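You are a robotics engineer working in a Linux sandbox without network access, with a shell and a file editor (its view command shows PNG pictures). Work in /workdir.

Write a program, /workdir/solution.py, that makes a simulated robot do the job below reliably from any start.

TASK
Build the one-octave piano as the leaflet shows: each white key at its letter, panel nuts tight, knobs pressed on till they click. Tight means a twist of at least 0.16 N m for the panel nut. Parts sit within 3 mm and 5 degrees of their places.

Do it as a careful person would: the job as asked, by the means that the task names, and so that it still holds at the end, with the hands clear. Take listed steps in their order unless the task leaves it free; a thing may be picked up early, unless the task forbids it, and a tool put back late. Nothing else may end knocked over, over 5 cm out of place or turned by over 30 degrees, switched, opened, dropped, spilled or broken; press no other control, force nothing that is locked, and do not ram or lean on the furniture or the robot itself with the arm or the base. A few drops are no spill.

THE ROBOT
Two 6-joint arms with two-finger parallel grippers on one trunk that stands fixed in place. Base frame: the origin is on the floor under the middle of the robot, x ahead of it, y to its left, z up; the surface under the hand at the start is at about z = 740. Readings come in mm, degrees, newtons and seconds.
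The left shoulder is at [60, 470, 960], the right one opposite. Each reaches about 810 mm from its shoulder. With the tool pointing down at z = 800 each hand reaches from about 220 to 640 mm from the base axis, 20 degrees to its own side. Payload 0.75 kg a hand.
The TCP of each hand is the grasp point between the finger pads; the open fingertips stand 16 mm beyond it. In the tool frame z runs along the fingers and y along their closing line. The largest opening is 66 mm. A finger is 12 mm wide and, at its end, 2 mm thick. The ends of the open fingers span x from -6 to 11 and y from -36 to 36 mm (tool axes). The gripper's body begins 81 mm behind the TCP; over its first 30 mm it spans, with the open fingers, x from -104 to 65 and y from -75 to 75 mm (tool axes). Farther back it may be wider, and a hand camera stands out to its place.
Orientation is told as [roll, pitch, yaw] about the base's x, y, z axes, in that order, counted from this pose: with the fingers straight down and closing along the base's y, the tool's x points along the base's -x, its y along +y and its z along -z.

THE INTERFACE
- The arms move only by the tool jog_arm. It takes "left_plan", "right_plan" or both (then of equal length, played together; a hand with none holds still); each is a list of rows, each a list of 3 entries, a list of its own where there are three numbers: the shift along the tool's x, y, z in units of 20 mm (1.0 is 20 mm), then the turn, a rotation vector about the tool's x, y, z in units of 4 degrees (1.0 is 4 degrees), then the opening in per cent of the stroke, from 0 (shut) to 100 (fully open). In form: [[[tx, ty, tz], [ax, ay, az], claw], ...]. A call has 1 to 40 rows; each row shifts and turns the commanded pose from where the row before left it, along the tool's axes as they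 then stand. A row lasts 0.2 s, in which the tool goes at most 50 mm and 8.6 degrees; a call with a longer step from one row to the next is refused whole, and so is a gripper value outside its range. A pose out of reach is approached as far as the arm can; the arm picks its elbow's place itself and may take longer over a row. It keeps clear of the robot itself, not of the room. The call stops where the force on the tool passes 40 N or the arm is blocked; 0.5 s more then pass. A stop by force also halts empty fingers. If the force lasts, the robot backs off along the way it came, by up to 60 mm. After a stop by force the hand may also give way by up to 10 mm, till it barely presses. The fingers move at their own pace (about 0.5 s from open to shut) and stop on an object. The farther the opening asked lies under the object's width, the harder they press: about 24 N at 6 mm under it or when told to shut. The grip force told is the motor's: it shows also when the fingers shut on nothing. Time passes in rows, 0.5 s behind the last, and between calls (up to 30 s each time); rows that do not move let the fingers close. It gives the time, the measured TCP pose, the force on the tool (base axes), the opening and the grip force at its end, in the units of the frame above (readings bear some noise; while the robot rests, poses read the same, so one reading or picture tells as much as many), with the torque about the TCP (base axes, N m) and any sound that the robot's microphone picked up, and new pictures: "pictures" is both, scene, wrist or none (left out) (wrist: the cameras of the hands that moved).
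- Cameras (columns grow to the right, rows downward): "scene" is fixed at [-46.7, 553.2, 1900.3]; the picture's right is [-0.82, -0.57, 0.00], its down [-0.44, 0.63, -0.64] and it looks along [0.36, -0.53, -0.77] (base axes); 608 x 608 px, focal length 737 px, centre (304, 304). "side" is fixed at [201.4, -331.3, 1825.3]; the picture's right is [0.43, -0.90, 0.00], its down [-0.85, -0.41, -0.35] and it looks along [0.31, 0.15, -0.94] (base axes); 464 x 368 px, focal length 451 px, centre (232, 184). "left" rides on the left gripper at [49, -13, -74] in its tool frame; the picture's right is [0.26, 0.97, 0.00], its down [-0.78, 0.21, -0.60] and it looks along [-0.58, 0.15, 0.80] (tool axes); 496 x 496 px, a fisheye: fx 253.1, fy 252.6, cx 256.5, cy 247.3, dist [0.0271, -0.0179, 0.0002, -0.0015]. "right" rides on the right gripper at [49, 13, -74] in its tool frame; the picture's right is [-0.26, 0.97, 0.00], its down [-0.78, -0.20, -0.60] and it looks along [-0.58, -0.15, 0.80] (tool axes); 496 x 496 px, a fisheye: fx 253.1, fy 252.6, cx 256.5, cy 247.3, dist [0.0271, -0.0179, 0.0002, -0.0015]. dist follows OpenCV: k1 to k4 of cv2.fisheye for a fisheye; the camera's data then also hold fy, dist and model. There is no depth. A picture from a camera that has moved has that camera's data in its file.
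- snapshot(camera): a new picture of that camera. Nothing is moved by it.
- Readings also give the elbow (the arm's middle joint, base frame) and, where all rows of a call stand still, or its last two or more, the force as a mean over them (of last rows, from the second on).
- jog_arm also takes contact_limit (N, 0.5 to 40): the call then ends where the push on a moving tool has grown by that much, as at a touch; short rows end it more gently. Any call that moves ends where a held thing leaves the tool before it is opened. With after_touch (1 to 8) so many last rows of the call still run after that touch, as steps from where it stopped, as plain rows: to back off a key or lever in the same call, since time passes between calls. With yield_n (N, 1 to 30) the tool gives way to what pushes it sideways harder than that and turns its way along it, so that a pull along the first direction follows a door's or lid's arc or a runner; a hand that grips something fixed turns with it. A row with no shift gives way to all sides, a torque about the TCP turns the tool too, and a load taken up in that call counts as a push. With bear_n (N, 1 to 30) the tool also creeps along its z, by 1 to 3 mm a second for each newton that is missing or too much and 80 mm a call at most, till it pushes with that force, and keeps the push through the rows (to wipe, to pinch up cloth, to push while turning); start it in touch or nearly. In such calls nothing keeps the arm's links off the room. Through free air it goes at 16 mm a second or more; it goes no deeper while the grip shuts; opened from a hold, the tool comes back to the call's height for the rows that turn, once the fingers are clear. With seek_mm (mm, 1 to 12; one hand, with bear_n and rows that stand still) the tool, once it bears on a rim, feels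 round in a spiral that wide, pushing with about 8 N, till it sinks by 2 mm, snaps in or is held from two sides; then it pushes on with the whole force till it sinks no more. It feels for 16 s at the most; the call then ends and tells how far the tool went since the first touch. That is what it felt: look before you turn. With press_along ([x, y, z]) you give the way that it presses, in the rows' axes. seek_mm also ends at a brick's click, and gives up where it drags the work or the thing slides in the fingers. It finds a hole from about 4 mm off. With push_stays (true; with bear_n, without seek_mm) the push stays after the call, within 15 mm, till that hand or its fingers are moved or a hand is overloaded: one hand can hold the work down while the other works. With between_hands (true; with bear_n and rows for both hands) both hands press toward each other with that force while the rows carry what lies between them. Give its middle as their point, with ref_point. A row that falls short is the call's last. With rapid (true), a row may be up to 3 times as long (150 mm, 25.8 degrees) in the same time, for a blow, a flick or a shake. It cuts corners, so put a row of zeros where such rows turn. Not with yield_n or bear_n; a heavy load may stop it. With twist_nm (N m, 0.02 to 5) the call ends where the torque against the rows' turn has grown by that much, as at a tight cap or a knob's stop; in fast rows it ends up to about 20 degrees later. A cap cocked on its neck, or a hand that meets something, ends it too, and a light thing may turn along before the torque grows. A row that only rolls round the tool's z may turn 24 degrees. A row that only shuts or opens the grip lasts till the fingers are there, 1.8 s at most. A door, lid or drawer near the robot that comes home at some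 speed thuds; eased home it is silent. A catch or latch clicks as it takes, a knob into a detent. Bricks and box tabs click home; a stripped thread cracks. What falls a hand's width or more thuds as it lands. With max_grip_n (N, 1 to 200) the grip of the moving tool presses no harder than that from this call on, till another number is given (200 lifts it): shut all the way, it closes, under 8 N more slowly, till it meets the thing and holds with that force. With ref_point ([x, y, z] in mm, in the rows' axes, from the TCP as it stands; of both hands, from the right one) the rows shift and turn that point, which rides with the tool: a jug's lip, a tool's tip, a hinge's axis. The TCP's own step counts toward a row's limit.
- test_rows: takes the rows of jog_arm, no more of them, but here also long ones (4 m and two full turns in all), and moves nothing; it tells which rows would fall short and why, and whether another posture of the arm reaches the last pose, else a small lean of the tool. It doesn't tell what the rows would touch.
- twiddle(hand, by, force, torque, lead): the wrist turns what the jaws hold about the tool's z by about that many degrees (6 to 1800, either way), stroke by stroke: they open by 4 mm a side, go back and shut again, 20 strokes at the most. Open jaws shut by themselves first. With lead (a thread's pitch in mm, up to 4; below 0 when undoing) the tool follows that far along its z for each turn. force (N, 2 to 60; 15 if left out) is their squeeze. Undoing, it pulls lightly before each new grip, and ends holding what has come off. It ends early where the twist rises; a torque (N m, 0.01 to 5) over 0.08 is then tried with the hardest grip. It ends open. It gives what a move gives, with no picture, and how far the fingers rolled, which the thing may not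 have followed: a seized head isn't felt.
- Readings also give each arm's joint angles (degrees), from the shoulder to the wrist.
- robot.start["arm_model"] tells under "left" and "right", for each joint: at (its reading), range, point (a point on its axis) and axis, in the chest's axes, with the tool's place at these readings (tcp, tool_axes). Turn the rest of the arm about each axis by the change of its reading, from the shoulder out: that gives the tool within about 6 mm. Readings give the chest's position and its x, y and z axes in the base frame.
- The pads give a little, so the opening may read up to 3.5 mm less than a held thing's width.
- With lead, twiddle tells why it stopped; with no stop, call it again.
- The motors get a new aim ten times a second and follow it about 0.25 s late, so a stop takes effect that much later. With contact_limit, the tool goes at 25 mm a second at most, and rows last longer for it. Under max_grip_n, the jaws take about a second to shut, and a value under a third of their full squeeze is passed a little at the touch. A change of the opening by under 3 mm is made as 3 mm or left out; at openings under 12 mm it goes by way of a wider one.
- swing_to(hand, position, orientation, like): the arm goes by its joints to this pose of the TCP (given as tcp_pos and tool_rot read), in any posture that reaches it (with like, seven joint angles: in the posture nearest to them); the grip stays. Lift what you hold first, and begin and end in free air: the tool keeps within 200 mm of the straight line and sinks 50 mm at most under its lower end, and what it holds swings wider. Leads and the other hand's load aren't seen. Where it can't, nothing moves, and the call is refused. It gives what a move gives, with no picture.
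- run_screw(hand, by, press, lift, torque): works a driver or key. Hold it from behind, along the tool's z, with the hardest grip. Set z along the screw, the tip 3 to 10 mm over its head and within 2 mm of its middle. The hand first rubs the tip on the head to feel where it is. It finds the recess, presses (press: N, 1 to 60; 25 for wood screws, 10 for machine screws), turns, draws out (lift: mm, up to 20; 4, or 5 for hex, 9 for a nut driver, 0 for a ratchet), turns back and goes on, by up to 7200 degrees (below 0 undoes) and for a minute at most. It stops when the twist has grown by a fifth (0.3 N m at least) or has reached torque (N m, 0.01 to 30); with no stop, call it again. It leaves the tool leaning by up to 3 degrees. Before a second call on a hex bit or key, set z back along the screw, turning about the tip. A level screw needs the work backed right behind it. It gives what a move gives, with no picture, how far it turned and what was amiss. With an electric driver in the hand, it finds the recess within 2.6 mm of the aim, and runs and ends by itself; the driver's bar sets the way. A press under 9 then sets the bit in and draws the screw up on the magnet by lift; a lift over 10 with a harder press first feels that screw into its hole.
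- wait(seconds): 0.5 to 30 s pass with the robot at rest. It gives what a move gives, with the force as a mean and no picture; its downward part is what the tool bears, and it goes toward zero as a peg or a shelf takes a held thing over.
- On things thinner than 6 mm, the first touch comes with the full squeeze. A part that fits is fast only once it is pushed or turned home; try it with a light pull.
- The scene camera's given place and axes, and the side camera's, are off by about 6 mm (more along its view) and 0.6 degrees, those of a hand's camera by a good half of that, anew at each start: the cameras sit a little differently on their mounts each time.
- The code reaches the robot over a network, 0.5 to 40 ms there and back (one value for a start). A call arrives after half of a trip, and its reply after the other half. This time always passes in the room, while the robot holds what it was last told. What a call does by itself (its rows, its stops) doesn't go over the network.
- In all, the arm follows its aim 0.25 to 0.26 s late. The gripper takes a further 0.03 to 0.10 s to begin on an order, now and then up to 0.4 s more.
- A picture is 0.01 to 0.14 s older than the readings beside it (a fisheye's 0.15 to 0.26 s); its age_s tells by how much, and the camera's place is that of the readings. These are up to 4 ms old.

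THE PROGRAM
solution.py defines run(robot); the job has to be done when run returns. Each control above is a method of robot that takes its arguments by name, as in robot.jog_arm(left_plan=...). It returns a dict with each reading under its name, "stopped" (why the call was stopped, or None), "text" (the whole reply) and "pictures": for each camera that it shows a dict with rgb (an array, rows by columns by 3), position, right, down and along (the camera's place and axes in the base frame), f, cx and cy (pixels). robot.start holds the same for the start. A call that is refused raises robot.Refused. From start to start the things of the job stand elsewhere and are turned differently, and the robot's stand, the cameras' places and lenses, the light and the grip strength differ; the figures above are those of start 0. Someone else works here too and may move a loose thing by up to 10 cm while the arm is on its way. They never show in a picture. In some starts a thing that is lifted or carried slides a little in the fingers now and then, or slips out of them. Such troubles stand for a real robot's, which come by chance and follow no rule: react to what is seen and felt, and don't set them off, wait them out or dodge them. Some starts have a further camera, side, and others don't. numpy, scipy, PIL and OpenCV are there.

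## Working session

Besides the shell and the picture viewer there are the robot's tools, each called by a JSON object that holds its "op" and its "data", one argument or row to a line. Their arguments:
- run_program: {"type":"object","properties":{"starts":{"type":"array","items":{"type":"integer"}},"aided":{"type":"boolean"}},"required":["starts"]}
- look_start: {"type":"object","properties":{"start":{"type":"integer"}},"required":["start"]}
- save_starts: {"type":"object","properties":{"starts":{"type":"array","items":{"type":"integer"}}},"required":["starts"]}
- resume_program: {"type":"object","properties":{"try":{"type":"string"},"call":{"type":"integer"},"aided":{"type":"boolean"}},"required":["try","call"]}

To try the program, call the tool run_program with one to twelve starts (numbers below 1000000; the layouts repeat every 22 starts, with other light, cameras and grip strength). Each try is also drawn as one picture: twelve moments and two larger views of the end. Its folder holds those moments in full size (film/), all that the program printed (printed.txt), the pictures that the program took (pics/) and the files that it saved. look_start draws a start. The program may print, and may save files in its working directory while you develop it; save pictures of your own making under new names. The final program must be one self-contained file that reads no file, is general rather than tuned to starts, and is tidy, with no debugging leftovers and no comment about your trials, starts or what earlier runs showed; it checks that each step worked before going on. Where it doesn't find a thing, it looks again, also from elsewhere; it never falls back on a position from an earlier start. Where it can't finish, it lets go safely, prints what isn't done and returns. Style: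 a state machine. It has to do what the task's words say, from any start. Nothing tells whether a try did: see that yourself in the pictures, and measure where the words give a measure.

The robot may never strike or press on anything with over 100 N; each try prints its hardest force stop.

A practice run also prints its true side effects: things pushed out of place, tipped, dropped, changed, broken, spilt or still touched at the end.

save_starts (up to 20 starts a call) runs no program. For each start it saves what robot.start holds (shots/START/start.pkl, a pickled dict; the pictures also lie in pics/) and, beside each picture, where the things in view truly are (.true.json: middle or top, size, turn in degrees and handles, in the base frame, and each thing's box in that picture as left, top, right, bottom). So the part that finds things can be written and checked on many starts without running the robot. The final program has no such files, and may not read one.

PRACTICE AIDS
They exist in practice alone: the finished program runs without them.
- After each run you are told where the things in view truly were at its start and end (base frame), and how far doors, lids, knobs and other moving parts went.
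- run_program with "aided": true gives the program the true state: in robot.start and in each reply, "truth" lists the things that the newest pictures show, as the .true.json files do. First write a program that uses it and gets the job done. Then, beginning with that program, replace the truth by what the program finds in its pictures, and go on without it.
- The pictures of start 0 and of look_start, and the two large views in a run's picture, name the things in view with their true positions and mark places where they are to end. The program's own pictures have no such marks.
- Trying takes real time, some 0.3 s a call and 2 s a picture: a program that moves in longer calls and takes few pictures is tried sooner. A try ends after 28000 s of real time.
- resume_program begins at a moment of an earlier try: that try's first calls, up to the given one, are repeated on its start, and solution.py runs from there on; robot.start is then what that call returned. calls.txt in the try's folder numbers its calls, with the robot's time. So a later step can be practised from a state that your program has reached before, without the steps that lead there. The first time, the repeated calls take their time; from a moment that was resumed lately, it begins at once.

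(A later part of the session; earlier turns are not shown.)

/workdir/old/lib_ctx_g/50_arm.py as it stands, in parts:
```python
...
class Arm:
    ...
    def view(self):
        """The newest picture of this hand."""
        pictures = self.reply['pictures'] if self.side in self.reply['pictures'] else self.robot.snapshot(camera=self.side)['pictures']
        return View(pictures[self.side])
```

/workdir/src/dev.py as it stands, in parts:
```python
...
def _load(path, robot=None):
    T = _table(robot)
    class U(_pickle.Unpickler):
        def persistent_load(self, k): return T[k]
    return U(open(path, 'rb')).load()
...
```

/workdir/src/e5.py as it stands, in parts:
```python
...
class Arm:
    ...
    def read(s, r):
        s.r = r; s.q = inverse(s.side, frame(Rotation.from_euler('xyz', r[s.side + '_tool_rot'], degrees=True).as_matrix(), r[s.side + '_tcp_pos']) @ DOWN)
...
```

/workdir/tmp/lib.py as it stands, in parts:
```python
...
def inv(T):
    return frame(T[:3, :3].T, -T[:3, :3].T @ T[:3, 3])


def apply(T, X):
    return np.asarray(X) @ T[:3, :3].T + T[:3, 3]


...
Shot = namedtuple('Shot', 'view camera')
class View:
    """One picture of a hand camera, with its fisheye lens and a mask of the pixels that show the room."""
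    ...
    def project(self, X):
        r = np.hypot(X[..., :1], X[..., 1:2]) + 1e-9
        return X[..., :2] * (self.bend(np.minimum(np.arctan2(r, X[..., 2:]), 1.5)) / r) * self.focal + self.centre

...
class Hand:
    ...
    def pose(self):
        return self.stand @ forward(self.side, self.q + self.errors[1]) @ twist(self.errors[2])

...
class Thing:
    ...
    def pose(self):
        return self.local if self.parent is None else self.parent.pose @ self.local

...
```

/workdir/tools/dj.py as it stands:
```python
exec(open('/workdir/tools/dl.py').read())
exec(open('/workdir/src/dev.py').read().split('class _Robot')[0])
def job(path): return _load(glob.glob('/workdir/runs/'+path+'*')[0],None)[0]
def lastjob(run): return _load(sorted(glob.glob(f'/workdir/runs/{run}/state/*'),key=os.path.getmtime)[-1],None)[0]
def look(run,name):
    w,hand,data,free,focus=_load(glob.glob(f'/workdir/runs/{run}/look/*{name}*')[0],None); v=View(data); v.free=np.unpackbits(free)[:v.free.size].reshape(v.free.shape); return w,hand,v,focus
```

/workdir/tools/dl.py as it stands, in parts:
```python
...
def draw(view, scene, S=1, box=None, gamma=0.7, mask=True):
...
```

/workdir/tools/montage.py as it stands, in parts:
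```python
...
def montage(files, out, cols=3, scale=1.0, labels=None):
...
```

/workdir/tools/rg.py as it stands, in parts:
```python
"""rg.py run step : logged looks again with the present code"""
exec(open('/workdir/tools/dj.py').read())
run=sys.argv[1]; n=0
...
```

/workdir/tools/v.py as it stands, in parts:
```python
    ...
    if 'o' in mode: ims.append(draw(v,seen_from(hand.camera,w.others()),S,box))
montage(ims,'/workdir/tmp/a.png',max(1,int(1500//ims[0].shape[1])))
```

{"op": "run_program", "data": {
  "starts": [0,1,2,3,4,5,6,7,8,9,10,11]
}}

```text
start 0: the program ran to its end; ended at 294 s after 109 calls; force stops 0; side effects: none; picture: runs/033_start0/film.png
truly, at the start (base frame, mm): piano case middle [590.0, -127.0, 773.0], turned -92.0 degrees; contact board middle [455.0, -93.0, 745.0], turned -88.0 degrees; white piano key middle [570.0, -360.0, 752.0], turned -91.0 degrees; white piano key middle [406.0, 41.0, 752.0], turned -84.0 degrees; white piano key middle [626.0, 177.0, 752.0], turned -120.0 degrees; white piano key middle [608.0, -298.0, 752.0], turned -82.0 degrees; white piano key middle [425.0, -395.0, 752.0], turned -93.0 degrees; white piano key middle [630.0, 254.0, 752.0], turned -90.0 degrees; white piano key middle [405.0, -296.0, 752.0], turned 77.0 degrees; wide piano key middle [585.0, 40.0, 752.0], turned -98.0 degrees; black piano key middle [621.0, 91.0, 752.0], turned -88.0 degrees; black piano key middle [476.0, 97.0, 752.0], turned -98.0 degrees; black piano key middle [707.0, -425.0, 752.0], turned -55.0 degrees; black piano key middle [503.0, 217.0, 752.0], turned -72.0 degrees; black piano key middle [686.0, -522.0, 752.0], turned -10.0 degrees; top panel middle [366.0, -126.0, 758.0],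 turned -95.0 degrees
truly, at the end (base frame, mm): piano case middle [590.0, -127.0, 773.0], turned -92.0 degrees; contact board middle [455.0, -93.0, 745.0], turned -88.0 degrees; white piano key middle [570.0, -360.0, 752.0], turned -91.0 degrees; white piano key middle [406.0, 41.0, 752.0], turned -84.0 degrees; white piano key middle [626.0, 177.0, 752.0], turned -120.0 degrees; white piano key middle [608.0, -298.0, 752.0], turned -82.0 degrees; white piano key middle [425.0, -395.0, 752.0], turned -93.0 degrees; white piano key middle [624.0, 240.0, 752.0], turned -89.0 degrees; white piano key middle [405.0, -296.0, 752.0], turned 77.0 degrees; wide piano key middle [585.0, 40.0, 752.0], turned -98.0 degrees; black piano key middle [621.0, 91.0, 752.0], turned -88.0 degrees; black piano key middle [476.0, 97.0, 752.0], turned -98.0 degrees; black piano key middle [707.0, -425.0, 752.0], turned -55.0 degrees; black piano key middle [515.0, 157.0, 746.0], turned 97.0 degrees; black piano key middle [686.0, -522.0, 752.0], turned -10.0 degrees; top panel middle [366.0, -126.0, 758.0], turned -95.0 degrees

start 1: the program ran to its end; ended at 314 s after 115 calls; force stops 0; side effects: none; picture: runs/033_start1/film.png
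truly, at the start (base frame, mm): piano case middle [523.0, -177.0, 773.0], turned -94.0 degrees; contact board middle [383.0, -210.0, 745.0], turned -90.0 degrees; white piano key middle [542.0, -436.0, 752.0], turned -77.0 degrees; white piano key middle [380.0, 1.0, 752.0], turned -91.0 degrees; white piano key middle [508.0, 126.0, 752.0], turned 155.0 degrees; white piano key middle [556.0, -348.0, 752.0], turned -87.0 degrees; white piano key middle [380.0, -415.0, 752.0], turned -87.0 degrees; white piano key middle [626.0, 218.0, 752.0], turned 113.0 degrees; white piano key middle [330.0, -353.0, 752.0], turned -90.0 degrees; wide piano key middle [562.0, -17.0, 752.0], turned -90.0 degrees; black piano key middle [633.0, 68.0, 752.0], turned -179.0 degrees; black piano key middle [343.0, -62.0, 752.0], turned -93.0 degrees; black piano key middle [531.0, -517.0, 752.0], turned 106.0 degrees; black piano key middle [384.0, 85.0, 752.0], turned -68.0 degrees; black piano key middle [453.0, -565.0, 752.0], turned -2.0 degrees; top panel middle [298.0, -206.0, 758.0], turned -86.0 degrees
truly, at the end (base frame, mm): piano case middle [523.0, -177.0, 773.0], turned -94.0 degrees; contact board middle [383.0, -210.0, 745.0], turned -90.0 degrees; white piano key middle [545.0, -369.0, 752.0], turned -76.0 degrees; white piano key middle [380.0, 1.0, 752.0], turned -91.0 degrees; white piano key middle [508.0, 126.0, 752.0], turned 155.0 degrees; white piano key middle [556.0, -345.0, 752.0], turned -85.0 degrees; white piano key middle [380.0, -415.0, 752.0], turned -87.0 degrees; white piano key middle [626.0, 218.0, 752.0], turned 113.0 degrees; white piano key middle [330.0, -353.0, 752.0], turned -90.0 degrees; wide piano key middle [562.0, -17.0, 752.0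], turned -90.0 degrees; black piano key middle [633.0, 68.0, 752.0], turned -179.0 degrees; black piano key middle [378.0, -92.0, 746.0], turned 98.0 degrees; black piano key middle [531.0, -517.0, 752.0], turned 106.0 degrees; black piano key middle [384.0, 85.0, 752.0], turned -68.0 degrees; black piano key middle [453.0, -565.0, 752.0], turned -2.0 degrees; top panel middle [298.0, -206.0, 758.0], turned -86.0 degrees

start 2: the program ran to its end; ended at 343 s after 119 calls; force stops 0; side effects: none; picture: runs/033_start2/film.png
truly, at the start (base frame, mm): piano case middle [572.0, -159.0, 773.0], turned -87.0 degrees; contact board middle [395.0, -126.0, 745.0], turned -93.0 degrees; white piano key middle [565.0, -371.0, 752.0], turned -87.0 degrees; white piano key middle [369.0, 26.0, 752.0], turned -95.0 degrees; white piano key middle [533.0, 146.0, 752.0], turned -79.0 degrees; white piano key middle [551.0, -320.0, 752.0], turned -97.0 degrees; white piano key middle [392.0, -362.0, 752.0], turned -88.0 degrees; white piano key middle [743.0, 247.0, 752.0], turned -30.0 degrees; white piano key middle [351.0, -293.0, 752.0], turned -102.0 degrees; wide piano key middle [514.0, 16.0, 752.0], turned -115.0 degrees; black piano key middle [674.0, 77.0, 752.0], turned -65.0 degrees; black piano key middle [381.0, 73.0, 752.0], turned -84.0 degrees; black piano key middle [589.0, -412.0, 752.0], turned -84.0 degrees; black piano key middle [409.0, 185.0, 752.0], turned -162.0 degrees; black piano key middle [674.0, -550.0, 752.0], turned -43.0 degrees; top panel middle [303.0, -132.0, 758.0], turned -92.0 degrees
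truly, at the end (base frame, mm): piano case middle [572.0, -159.0, 773.0], turned -87.0 degrees; contact board middle [395.0, -126.0, 745.0], turned -93.0 degrees; white piano key middle [565.0, -371.0, 752.0], turned -87.0 degrees; white piano key middle [378.0, 29.0, 752.0], turned -80.0 degrees; white piano key middle [533.0, 146.0, 752.0], turned -79.0 degrees; white piano key middle [551.0, -320.0, 752.0], turned -97.0 degrees; white piano key middle [392.0, -362.0, 752.0], turned -88.0 degrees; white piano key middle [743.0, 247.0, 752.0], turned -30.0 degrees; white piano key middle [351.0, -293.0, 752.0], turned -102.0 degrees; wide piano key middle [577.0, 60.0, 751.0], turned 60.0 degrees; black piano key middle [674.0, 77.0, 752.0], turned -65.0 degrees; black piano key middle [446.0, 2.0, 746.0], turned 103.0 degrees; black piano key middle [589.0, -412.0, 752.0], turned -84.0 degrees; black piano key middle [409.0, 185.0, 752.0], turned -162.0 degrees; black piano key middle [674.0, -550.0, 752.0], turned -43.0 degrees; top panel middle [303.0, -132.0, 758.0], turned -92.0 degrees

start 3: the program ran to its end; ended at 340 s after 116 calls; force stops 0; side effects: none; picture: runs/033_start3/film.png
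truly, at the start (base frame, mm): piano case middle [636.0, -152.0, 773.0], turned -93.0 degrees; contact board middle [482.0, -124.0, 745.0], turned -96.0 degrees; white piano key middle [599.0, -367.0, 752.0], turned -96.0 degrees; white piano key middle [400.0, 27.0, 752.0], turned -109.0 degrees; white piano key middle [622.0, 164.0, 752.0], turned -97.0 degrees; white piano key middle [582.0, -314.0, 752.0], turned -93.0 degrees; white piano key middle [432.0, -369.0, 752.0], turned -95.0 degrees; white piano key middle [744.0, 245.0, 752.0], turned -20.0 degrees; white piano key middle [418.0, -321.0, 752.0], turned -87.0 degrees; wide piano key middle [616.0, 39.0, 752.0], turned -85.0 degrees; black piano key middle [592.0, 100.0, 752.0], turned -77.0 degrees; black piano key middle [480.0, 109.0, 752.0], turned -90.0 degrees; black piano key middle [719.0, -436.0, 752.0], turned 125.0 degrees; black piano key middle [449.0, 175.0, 752.0], turned -112.0 degrees; black piano key middle [601.0, -562.0, 752.0], turned 62.0 degrees; top panel middle [359.0, -169.0, 758.0], turned -94.0 degrees
truly, at the end (base frame, mm): piano case middle [636.0, -152.0, 773.0], turned -93.0 degrees; contact board middle [482.0, -124.0, 745.0], turned -96.0 degrees; white piano key middle [597.0, -352.0, 752.0], turned -98.0 degrees; white piano key middle [400.0, 27.0, 752.0], turned -109.0 degrees; white piano key middle [622.0, 164.0, 752.0], turned -97.0 degrees; white piano key middle [591.0, -291.0, 752.0], turned -104.0 degrees; white piano key middle [432.0, -369.0, 752.0], turned -95.0 degrees; white piano key middle [744.0, 245.0, 752.0], turned -20.0 degrees; white piano key middle [417.0, -321.0, 752.0], turned -86.0 degrees; wide piano key middle [616.0, 39.0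, 752.0], turned -85.0 degrees; black piano key middle [592.0, 100.0, 752.0], turned -77.0 degrees; black piano key middle [487.0, 83.0, 746.0], turned 83.0 degrees; black piano key middle [719.0, -436.0, 752.0], turned 125.0 degrees; black piano key middle [449.0, 175.0, 752.0], turned -112.0 degrees; black piano key middle [601.0, -562.0, 752.0], turned 62.0 degrees; top panel middle [359.0, -169.0, 758.0], turned -94.0 degrees

start 4: the program ran to its end; ended at 320 s after 114 calls; force stops 0; side effects: none; picture: runs/033_start4/film.png
truly, at the start (base frame, mm): piano case middle [574.0, -155.0, 773.0], turned -95.0 degrees; contact board middle [422.0, -157.0, 745.0], turned -93.0 degrees; white piano key middle [548.0, -359.0, 752.0], turned -86.0 degrees; white piano key middle [391.0, 23.0, 752.0], turned -95.0 degrees; white piano key middle [538.0, 139.0, 752.0], turned -91.0 degrees; white piano key middle [546.0, -316.0, 752.0], turned -91.0 degrees; white piano key middle [398.0, -377.0, 752.0], turned -70.0 degrees; white piano key middle [565.0, 222.0, 752.0], turned 47.0 degrees; white piano key middle [352.0, -290.0, 752.0], turned -93.0 degrees; wide piano key middle [630.0, 38.0, 752.0], turned -79.0 degrees; black piano key middle [548.0, 96.0, 752.0], turned -99.0 degrees; black piano key middle [365.0, 86.0, 752.0], turned 84.0 degrees; black piano key middle [574.0, -448.0, 752.0], turned 43.0 degrees; black piano key middle [395.0, 167.0, 752.0], turned -118.0 degrees; black piano key middle [530.0, -545.0, 752.0], turned 172.0 degrees; top panel middle [316.0, -128.0, 758.0], turned -94.0 degrees
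truly, at the end (base frame, mm): piano case middle [574.0, -155.0, 773.0], turned -95.0 degrees; contact board middle [422.0, -157.0, 745.0], turned -93.0 degrees; white piano key middle [548.0, -359.0, 752.0], turned -86.0 degrees; white piano key middle [391.0, 23.0, 752.0], turned -95.0 degrees; white piano key middle [535.0, 56.0, 751.0], turned 82.0 degrees; white piano key middle [546.0, -316.0, 752.0], turned -91.0 degrees; white piano key middle [398.0, -377.0, 752.0], turned -70.0 degrees; white piano key middle [565.0, 222.0, 752.0], turned 47.0 degrees; white piano key middle [418.0, -224.0, 749.0], turned 90.0 degrees; wide piano key middle [632.0, 32.0, 752.0], turned -72.0 degrees; black piano key middle [548.0, 97.0, 752.0], turned -99.0 degrees; black piano key middle [365.0, 97.0, 746.0], turned -105.0 degrees; black piano key middle [574.0, -448.0, 752.0], turned 43.0 degrees; black piano key middle [395.0, 167.0, 752.0], turned -118.0 degrees; black piano key middle [530.0, -545.0, 752.0], turned 172.0 degrees; top panel middle [316.0, -128.0, 758.0], turned -94.0 degrees

start 5: the program ran to its end; ended at 311 s after 111 calls; force stops 0; side effects: none; picture: runs/033_start5/film.png
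truly, at the start (base frame, mm): piano case middle [618.0, -128.0, 773.0], turned -96.0 degrees; contact board middle [460.0, -186.0, 745.0], turned -87.0 degrees; white piano key middle [673.0, -385.0, 752.0], turned -85.0 degrees; white piano key middle [389.0, 35.0, 752.0], turned -100.0 degrees; white piano key middle [668.0, 145.0, 752.0], turned -83.0 degrees; white piano key middle [602.0, -308.0, 752.0], turned -107.0 degrees; white piano key middle [412.0, -363.0, 752.0], turned -92.0 degrees; white piano key middle [555.0, 275.0, 752.0], turned -103.0 degrees; white piano key middle [414.0, -319.0, 752.0], turned -93.0 degrees; wide piano key middle [602.0, 36.0, 752.0], turned -98.0 degrees; black piano key middle [663.0, 97.0, 752.0], turned -89.0 degrees; black piano key middle [534.0, 164.0, 752.0], turned -61.0 degrees; black piano key middle [729.0, -435.0, 752.0], turned -90.0 degrees; black piano key middle [371.0, 160.0, 752.0], turned 47.0 degrees; black piano key middle [648.0, -561.0, 752.0], turned -17.0 degrees; top panel middle [367.0, -164.0, 758.0], turned -99.0 degrees
truly, at the end (base frame, mm): piano case middle [618.0, -128.0, 773.0], turned -96.0 degrees; contact board middle [460.0, -186.0, 745.0], turned -87.0 degrees; white piano key middle [673.0, -385.0, 752.0], turned -85.0 degrees; white piano key middle [389.0, 35.0, 752.0], turned -100.0 degrees; white piano key middle [668.0, 145.0, 752.0], turned -83.0 degrees; white piano key middle [606.0, -209.0, 775.0], turned -99.0 degrees; white piano key middle [412.0, -363.0, 752.0], turned -92.0 degrees; white piano key middle [559.0, 263.0, 752.0], turned -92.0 degrees; white piano key middle [414.0, -319.0, 752.0], turned -93.0 degrees; wide piano key middle [602.0, 36.0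, 752.0], turned -98.0 degrees; black piano key middle [663.0, 97.0, 752.0], turned -89.0 degrees; black piano key middle [548.0, 140.0, 752.0], turned -50.0 degrees; black piano key middle [729.0, -435.0, 752.0], turned -90.0 degrees; black piano key middle [371.0, 160.0, 752.0], turned 47.0 degrees; black piano key middle [648.0, -561.0, 752.0], turned -17.0 degrees; top panel middle [367.0, -164.0, 758.0], turned -99.0 degrees

start 6: the program ran to its end; ended at 316 s after 119 calls; force stops 0; side effects: none; picture: runs/033_start6/film.png
truly, at the start (base frame, mm): piano case middle [628.0, -118.0, 773.0], turned -91.0 degrees; contact board middle [498.0, -181.0, 745.0], turned -94.0 degrees; white piano key middle [572.0, -371.0, 752.0], turned -82.0 degrees; white piano key middle [413.0, 36.0, 752.0], turned -89.0 degrees; white piano key middle [631.0, 157.0, 752.0], turned -108.0 degrees; white piano key middle [646.0, -313.0, 752.0], turned -87.0 degrees; white piano key middle [423.0, -367.0, 752.0], turned -89.0 degrees; white piano key middle [643.0, 291.0, 752.0], turned 88.0 degrees; white piano key middle [420.0, -323.0, 752.0], turned -93.0 degrees; wide piano key middle [582.0, 35.0, 752.0], turned -96.0 degrees; black piano key middle [558.0, 85.0, 752.0], turned 96.0 degrees; black piano key middle [429.0, 77.0, 752.0], turned -84.0 degrees; black piano key middle [720.0, -464.0, 752.0], turned -40.0 degrees; black piano key middle [478.0, 184.0, 752.0], turned -176.0 degrees; black piano key middle [547.0, -539.0, 752.0], turned -168.0 degrees; top panel middle [364.0, -117.0, 758.0], turned -81.0 degrees
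truly, at the end (base frame, mm): piano case middle [628.0, -118.0, 773.0], turned -91.0 degrees; contact board middle [498.0, -181.0, 745.0], turned -94.0 degrees; white piano key middle [572.0, -371.0, 752.0], turned -82.0 degrees; white piano key middle [443.0, 16.0, 752.0], turned -84.0 degrees; white piano key middle [631.0, 157.0, 752.0], turned -108.0 degrees; white piano key middle [646.0, -313.0, 752.0], turned -87.0 degrees; white piano key middle [473.0, -292.0, 750.0], turned 6.0 degrees; white piano key middle [643.0, 291.0, 752.0], turned 88.0 degrees; white piano key middle [420.0, -323.0, 752.0], turned -93.0 degrees; wide piano key middle [582.0, 35.0, 752.0], turned -96.0 degrees; black piano key middle [558.0, 85.0, 752.0], turned 96.0 degrees; black piano key middle [429.0, 77.0, 752.0], turned -84.0 degrees; black piano key middle [725.0, -452.0, 746.0], turned 134.0 degrees; black piano key middle [478.0, 184.0, 752.0], turned -176.0 degrees; black piano key middle [547.0, -539.0, 752.0], turned -168.0 degrees; top panel middle [364.0, -117.0, 758.0], turned -81.0 degrees

start 7: the program ran to its end; ended at 304 s after 109 calls; force stops 0; side effects: none; picture: runs/033_start7/film.png
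truly, at the start (base frame, mm): piano case middle [591.0, -201.0, 773.0], turned -90.0 degrees; contact board middle [401.0, -196.0, 745.0], turned -84.0 degrees; white piano key middle [538.0, -417.0, 752.0], turned -91.0 degrees; white piano key middle [404.0, -12.0, 752.0], turned -92.0 degrees; white piano key middle [496.0, 108.0, 752.0], turned -100.0 degrees; white piano key middle [606.0, -361.0, 752.0], turned -93.0 degrees; white piano key middle [358.0, -414.0, 752.0], turned -96.0 degrees; white piano key middle [638.0, 198.0, 752.0], turned -10.0 degrees; white piano key middle [367.0, -346.0, 752.0], turned -74.0 degrees; wide piano key middle [572.0, -23.0, 752.0], turned -71.0 degrees; black piano key middle [584.0, 54.0, 752.0], turned -83.0 degrees; black piano key middle [352.0, 44.0, 752.0], turned -105.0 degrees; black piano key middle [532.0, -475.0, 752.0], turned 72.0 degrees; black piano key middle [482.0, 221.0, 752.0], turned 6.0 degrees; black piano key middle [502.0, -569.0, 752.0], turned -109.0 degrees; top panel middle [322.0, -174.0, 758.0], turned -90.0 degrees
truly, at the end (base frame, mm): piano case middle [591.0, -201.0, 773.0], turned -90.0 degrees; contact board middle [401.0, -196.0, 745.0], turned -84.0 degrees; white piano key middle [538.0, -418.0, 752.0], turned -92.0 degrees; white piano key middle [452.0, -72.0, 752.0], turned -92.0 degrees; white piano key middle [496.0, 108.0, 752.0], turned -100.0 degrees; white piano key middle [606.0, -360.0, 752.0], turned -93.0 degrees; white piano key middle [358.0, -414.0, 752.0], turned -96.0 degrees; white piano key middle [638.0, 198.0, 752.0], turned -10.0 degrees; white piano key middle [367.0, -346.0, 752.0], turned -74.0 degrees; wide piano key middle [564.0, -57.0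, 767.0], turned 90.0 degrees; black piano key middle [584.0, 54.0, 752.0], turned -83.0 degrees; black piano key middle [352.0, 44.0, 752.0], turned -105.0 degrees; black piano key middle [547.0, -393.0, 751.0], turned 89.0 degrees; black piano key middle [482.0, 221.0, 752.0], turned 6.0 degrees; black piano key middle [502.0, -569.0, 752.0], turned -109.0 degrees; top panel middle [322.0, -174.0, 758.0], turned -90.0 degrees

start 8: the program ran to its end; ended at 335 s after 119 calls; force stops 0; side effects: oct nut1 on the floor; picture: runs/033_start8/film.png
truly, at the start (base frame, mm): piano case middle [539.0, -140.0, 773.0], turned -90.0 degrees; contact board middle [399.0, -130.0, 745.0], turned -84.0 degrees; white piano key middle [525.0, -360.0, 752.0], turned -106.0 degrees; white piano key middle [394.0, 38.0, 752.0], turned -81.0 degrees; white piano key middle [519.0, 173.0, 752.0], turned -106.0 degrees; white piano key middle [571.0, -301.0, 752.0], turned 86.0 degrees; white piano key middle [334.0, -373.0, 752.0], turned -88.0 degrees; white piano key middle [609.0, 279.0, 752.0], turned -39.0 degrees; white piano key middle [375.0, -320.0, 752.0], turned -84.0 degrees; wide piano key middle [554.0, 33.0, 752.0], turned -88.0 degrees; black piano key middle [593.0, 98.0, 752.0], turned -111.0 degrees; black piano key middle [359.0, 103.0, 752.0], turned -89.0 degrees; black piano key middle [616.0, -456.0, 752.0], turned -101.0 degrees; black piano key middle [387.0, 159.0, 752.0], turned -82.0 degrees; black piano key middle [551.0, -519.0, 752.0], turned -51.0 degrees; top panel middle [315.0, -158.0, 758.0], turned -94.0 degrees
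truly, at the end (base frame, mm): piano case middle [539.0, -140.0, 773.0], turned -90.0 degrees; contact board middle [399.0, -130.0, 745.0], turned -84.0 degrees; white piano key middle [525.0, -360.0, 752.0], turned -106.0 degrees; white piano key middle [394.0, 38.0, 752.0], turned -81.0 degrees; white piano key middle [520.0, 150.0, 752.0], turned -85.0 degrees; white piano key middle [547.0, -206.0, 769.0], turned -59.0 degrees; white piano key middle [335.0, -373.0, 752.0], turned -88.0 degrees; white piano key middle [609.0, 279.0, 752.0], turned -39.0 degrees; white piano key middle [374.0, -316.0, 752.0], turned -89.0 degrees; wide piano key middle [554.0, 33.0, 752.0], turned -88.0 degrees; black piano key middle [592.0, 98.0, 752.0], turned -111.0 degrees; black piano key middle [400.0, 12.0, 746.0], turned 102.0 degrees; black piano key middle [616.0, -456.0, 752.0], turned -101.0 degrees; black piano key middle [387.0, 159.0, 752.0], turned -82.0 degrees; black piano key middle [551.0, -519.0, 752.0], turned -51.0 degrees; top panel middle [315.0, -158.0, 758.0], turned -94.0 degrees

start 9: the program ran to its end; ended at 346 s after 124 calls; force stops 0; side effects: none; picture: runs/033_start9/film.png
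truly, at the start (base frame, mm): piano case middle [530.0, -150.0, 773.0], turned -85.0 degrees; contact board middle [395.0, -124.0, 745.0], turned -90.0 degrees; white piano key middle [562.0, -377.0, 752.0], turned -84.0 degrees; white piano key middle [375.0, 19.0, 752.0], turned -90.0 degrees; white piano key middle [556.0, 140.0, 752.0], turned -83.0 degrees; white piano key middle [565.0, -316.0, 752.0], turned -83.0 degrees; white piano key middle [403.0, -363.0, 752.0], turned -86.0 degrees; white piano key middle [654.0, 279.0, 752.0], turned 136.0 degrees; white piano key middle [353.0, -308.0, 752.0], turned -93.0 degrees; wide piano key middle [614.0, 11.0, 752.0], turned -86.0 degrees; black piano key middle [633.0, 67.0, 752.0], turned -77.0 degrees; black piano key middle [440.0, 54.0, 752.0], turned -88.0 degrees; black piano key middle [686.0, -374.0, 752.0], turned -59.0 degrees; black piano key middle [369.0, 169.0, 752.0], turned -169.0 degrees; black piano key middle [664.0, -488.0, 752.0], turned -33.0 degrees; top panel middle [302.0, -153.0, 758.0], turned -83.0 degrees
truly, at the end (base frame, mm): piano case middle [530.0, -150.0, 773.0], turned -85.0 degrees; contact board middle [395.0, -124.0, 745.0], turned -90.0 degrees; white piano key middle [563.0, -361.0, 752.0], turned -94.0 degrees; white piano key middle [375.0, 19.0, 752.0], turned -90.0 degrees; white piano key middle [556.0, 140.0, 752.0], turned -83.0 degrees; white piano key middle [565.0, -316.0, 752.0], turned -83.0 degrees; white piano key middle [403.0, -363.0, 752.0], turned -86.0 degrees; white piano key middle [698.0, 173.0, 752.0], turned 129.0 degrees; white piano key middle [353.0, -308.0, 752.0], turned -93.0 degrees; wide piano key middle [614.0, 11.0, 752.0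], turned -86.0 degrees; black piano key middle [633.0, 67.0, 752.0], turned -77.0 degrees; black piano key middle [440.0, 54.0, 752.0], turned -88.0 degrees; black piano key middle [669.0, -358.0, 746.0], turned 129.0 degrees; black piano key middle [369.0, 169.0, 752.0], turned -169.0 degrees; black piano key middle [664.0, -488.0, 752.0], turned -33.0 degrees; top panel middle [302.0, -153.0, 758.0], turned -83.0 degrees

start 10: the program ran to its end; ended at 323 s after 113 calls; force stops 0; side effects: none; picture: runs/033_start10/film.png
truly, at the start (base frame, mm): piano case middle [620.0, -125.0, 773.0], turned -89.0 degrees; contact board middle [467.0, -131.0, 745.0], turned -84.0 degrees; white piano key middle [634.0, -365.0, 752.0], turned -91.0 degrees; white piano key middle [443.0, 38.0, 752.0], turned -77.0 degrees; white piano key middle [664.0, 127.0, 752.0], turned -92.0 degrees; white piano key middle [652.0, -289.0, 752.0], turned -83.0 degrees; white piano key middle [484.0, -364.0, 752.0], turned -77.0 degrees; white piano key middle [597.0, 216.0, 752.0], turned -98.0 degrees; white piano key middle [455.0, -298.0, 752.0], turned -97.0 degrees; wide piano key middle [619.0, 42.0, 752.0], turned -97.0 degrees; black piano key middle [608.0, 87.0, 752.0], turned -92.0 degrees; black piano key middle [482.0, 104.0, 752.0], turned -68.0 degrees; black piano key middle [618.0, -444.0, 752.0], turned -110.0 degrees; black piano key middle [382.0, 175.0, 752.0], turned -96.0 degrees; black piano key middle [609.0, -534.0, 752.0], turned -59.0 degrees; top panel middle [367.0, -137.0, 758.0], turned -94.0 degrees
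truly, at the end (base frame, mm): piano case middle [620.0, -125.0, 773.0], turned -89.0 degrees; contact board middle [467.0, -131.0, 745.0], turned -84.0 degrees; white piano key middle [634.0, -365.0, 752.0], turned -91.0 degrees; white piano key middle [491.0, -38.0, 758.0], turned 86.0 degrees; white piano key middle [664.0, 127.0, 752.0], turned -92.0 degrees; white piano key middle [652.0, -289.0, 752.0], turned -83.0 degrees; white piano key middle [484.0, -364.0, 752.0], turned -77.0 degrees; white piano key middle [597.0, 216.0, 752.0], turned -98.0 degrees; white piano key middle [473.0, -269.0, 748.0], turned -21.0 degrees; wide piano key middle [619.0, 42.0, 752.0], turned -97.0 degrees; black piano key middle [608.0, 87.0, 752.0], turned -92.0 degrees; black piano key middle [482.0, 104.0, 752.0], turned -68.0 degrees; black piano key middle [618.0, -443.0, 752.0], turned -110.0 degrees; black piano key middle [382.0, 175.0, 752.0], turned -96.0 degrees; black piano key middle [602.0, -478.0, 759.0], turned 41.0 degrees; top panel middle [367.0, -137.0, 758.0], turned -94.0 degrees

start 11: the program ran to its end; ended at 329 s after 121 calls; force stops 0; side effects: none; picture: runs/033_start11/film.png
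truly, at the start (base frame, mm): piano case middle [612.0, -119.0, 773.0], turned -84.0 degrees; contact board middle [449.0, -130.0, 745.0], turned -99.0 degrees; white piano key middle [570.0, -368.0, 752.0], turned -89.0 degrees; white piano key middle [413.0, -5.0, 752.0], turned -92.0 degrees; white piano key middle [661.0, 177.0, 752.0], turned -95.0 degrees; white piano key middle [640.0, -284.0, 752.0], turned -97.0 degrees; white piano key middle [418.0, -368.0, 752.0], turned -89.0 degrees; white piano key middle [572.0, 276.0, 752.0], turned 101.0 degrees; white piano key middle [423.0, -315.0, 752.0], turned -90.0 degrees; wide piano key middle [578.0, 38.0, 752.0], turned -89.0 degrees; black piano key middle [604.0, 105.0, 752.0], turned -114.0 degrees; black piano key middle [395.0, 75.0, 752.0], turned 62.0 degrees; black piano key middle [653.0, -490.0, 752.0], turned -19.0 degrees; black piano key middle [369.0, 147.0, 752.0], turned -102.0 degrees; black piano key middle [576.0, -488.0, 752.0], turned -139.0 degrees; top panel middle [350.0, -169.0, 758.0], turned -87.0 degrees
truly, at the end (base frame, mm): piano case middle [612.0, -119.0, 773.0], turned -84.0 degrees; contact board middle [449.0, -130.0, 745.0], turned -99.0 degrees; white piano key middle [571.0, -318.0, 752.0], turned -88.0 degrees; white piano key middle [413.0, -5.0, 752.0], turned -92.0 degrees; white piano key middle [661.0, 177.0, 752.0], turned -95.0 degrees; white piano key middle [640.0, -284.0, 752.0], turned -97.0 degrees; white piano key middle [418.0, -368.0, 752.0], turned -89.0 degrees; white piano key middle [564.0, 271.0, 750.0], turned 8.0 degrees; white piano key middle [423.0, -315.0, 752.0], turned -90.0 degrees; wide piano key middle [578.0, 38.0, 752.0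], turned -89.0 degrees; black piano key middle [604.0, 105.0, 752.0], turned -114.0 degrees; black piano key middle [395.0, 75.0, 752.0], turned 62.0 degrees; black piano key middle [653.0, -490.0, 752.0], turned -19.0 degrees; black piano key middle [369.0, 147.0, 752.0], turned -102.0 degrees; black piano key middle [594.0, -424.0, 746.0], turned 71.0 degrees; top panel middle [350.0, -169.0, 758.0], turned -87.0 degrees
```

```bash
cd /workdir; cat > tools/dr.py <<'E'
exec(open('/workdir/tools/dj.py').read())
DROPS=sorted(glob.glob('/workdir/runs/033_start*/drop/*.pkl'),key=lambda f:(f.split('_')[-1][:3].replace('wid','key'),int(f.split('start')[1].split('/')[0])))
def drop(i):
    w,thing,S=_load(DROPS[i],None); shots=[]
    for data,free,cam in S:
        v=View(data); v.free=np.unpackbits(free)[:v.free.size].reshape(v.free.shape); shots.append(Shot(v,cam))
    return w,thing,shots
def crop(shot,p,R,S=1,scene=[]):
    c=np.clip(shot.view.project(apply(inv(shot.camera),p)).round(),R,495-R)
    return draw(shot.view,scene,S,(c[0]-R,c[1]-R,c[0]+R,c[1]+R),mask=False)[:int(2*R*S)-1,:int(2*R*S)-1].copy()
E
cat > tmp/a.py <<'E'
exec(open('/workdir/tools/dr.py').read())
ims=[]
for i in range(len(DROPS)):
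    w,t,sh=drop(i); p=t.pose[:3,3].copy(); p[2]=750
    im=crop(sh[1],p,92); cv2.putText(im,'%d s%s'%(i,DROPS[i].split('start')[1].split('/')[0]),(2,12),0,0.45,(0,255,255),1); ims.append(im)
print(len(ims)); montage(ims,'/workdir/tmp/a.png',8)
E
python tmp/a.py; grep -h TROUBLE runs/033_*/log.txt | cut -c1-150
```

```text
56
[107 290s] TROUBLE the fingers shut to 18.7 mm
[95 280s] TROUBLE the right hand did not get where it was sent
[113 310s] TROUBLE the fingers did not get down round the key F
[96 285s] TROUBLE the right arm was stopped (stopped in row 12 (right hand): the arm was blocked (forearm on something outside); the commanded pose is
```

View /workdir/tmp/a.png

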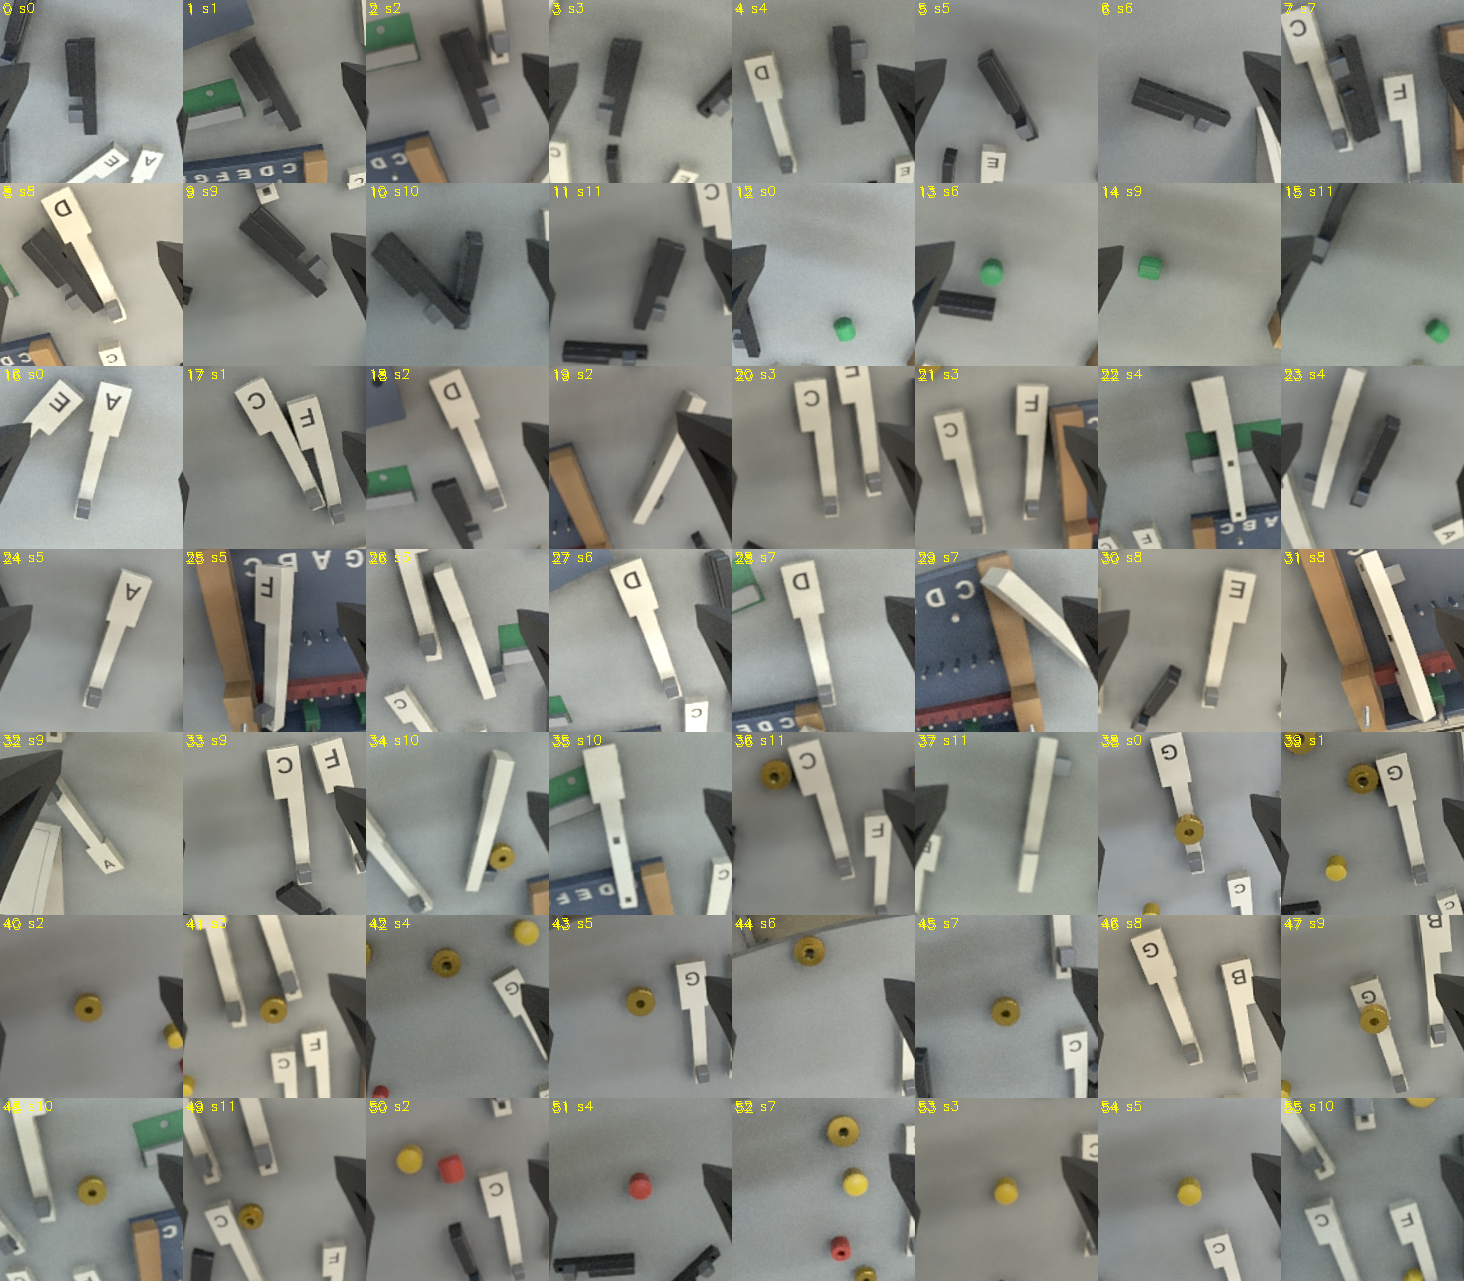

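```bash
cd /workdir; grep -l "forearm" runs/0[23]*/log.txt; for s in $(grep -l TROUBLE runs/033_*/log.txt); do echo $s; grep -B4 TROUBLE $s | cut -c1-130; done; cat > tmp/a.py <<'E'
exec(open('/workdir/tools/dr.py').read())
ims=[]
for i,R,d in ((22,60,0),(35,60,0),(52,60,0),(42,60,0)):
    w,t,sh=drop(i); p=t.pose[:3,3].copy(); p[2]=750
    ims.append(crop(sh[1],p,R+15,2.4))
montage(ims,'/workdir/tmp/a.png',4)
E
python tmp/a.py
```

```text
runs/033_start8/log.txt
runs/033_start0/log.txt
[96 270s] look 0096_035 l 0.1s jump 0.1 case 0.00/0  poor: 
[98 277s] look 0098_036 r 0.6s jump 0.3 case 0.00/0 key G 0.72/138 poor: 
[102 283s]    down [0.3  0.41 1.5 ]
[106 288s]    down [1.26 0.45 0.02]
[107 290s] TROUBLE the fingers shut to 18.7 mm
runs/033_start1/log.txt
[84 250s]    down [ 0.31 -0.14  0.68]
[89 259s] DROP red knob right angle 45 [ 361.19 -621.65  810.59]
[91 269s] look 0091_033 r 0.1s jump 0.5 case 0.00/0  poor: 
[92 273s] look 0092_034 r 0.0s jump 0.5 case 0.00/0  poor: 
[95 280s] TROUBLE the right hand did not get where it was sent
[100 292s] look 0100_035 r 0.2s jump 0.6 case 0.53/213 key F 0.83/129 poor: 
[104 298s]    down [-5.01  0.83 -9.84]
[108 303s]    down [-3.96  0.79 -9.93]
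[112 308s]    down [-4.55  0.85 -9.78]
[113 310s] TROUBLE the fingers did not get down round the key F
runs/033_start8/log.txt
[88 270s] look 0088_031 r 0.2s jump 0.7 case 0.63/435  poor: 
[89 274s] look 0089_032 r 0.1s jump 1.0 case 0.58/187 red knob 0.67/34 poor: 
[93 279s]    down [-0.78 -0.19 -0.11]
[96 285s] CALL jog_arm {'pictures': 'none'} right_ft_torque: [0.09, 0.05, 0.02] | right_finger_gap: 16.9 | right_grip_force: 33.0 
[96 285s] TROUBLE the right arm was stopped (stopped in row 12 (right hand): the arm was blocked (forearm on something outside); t
```

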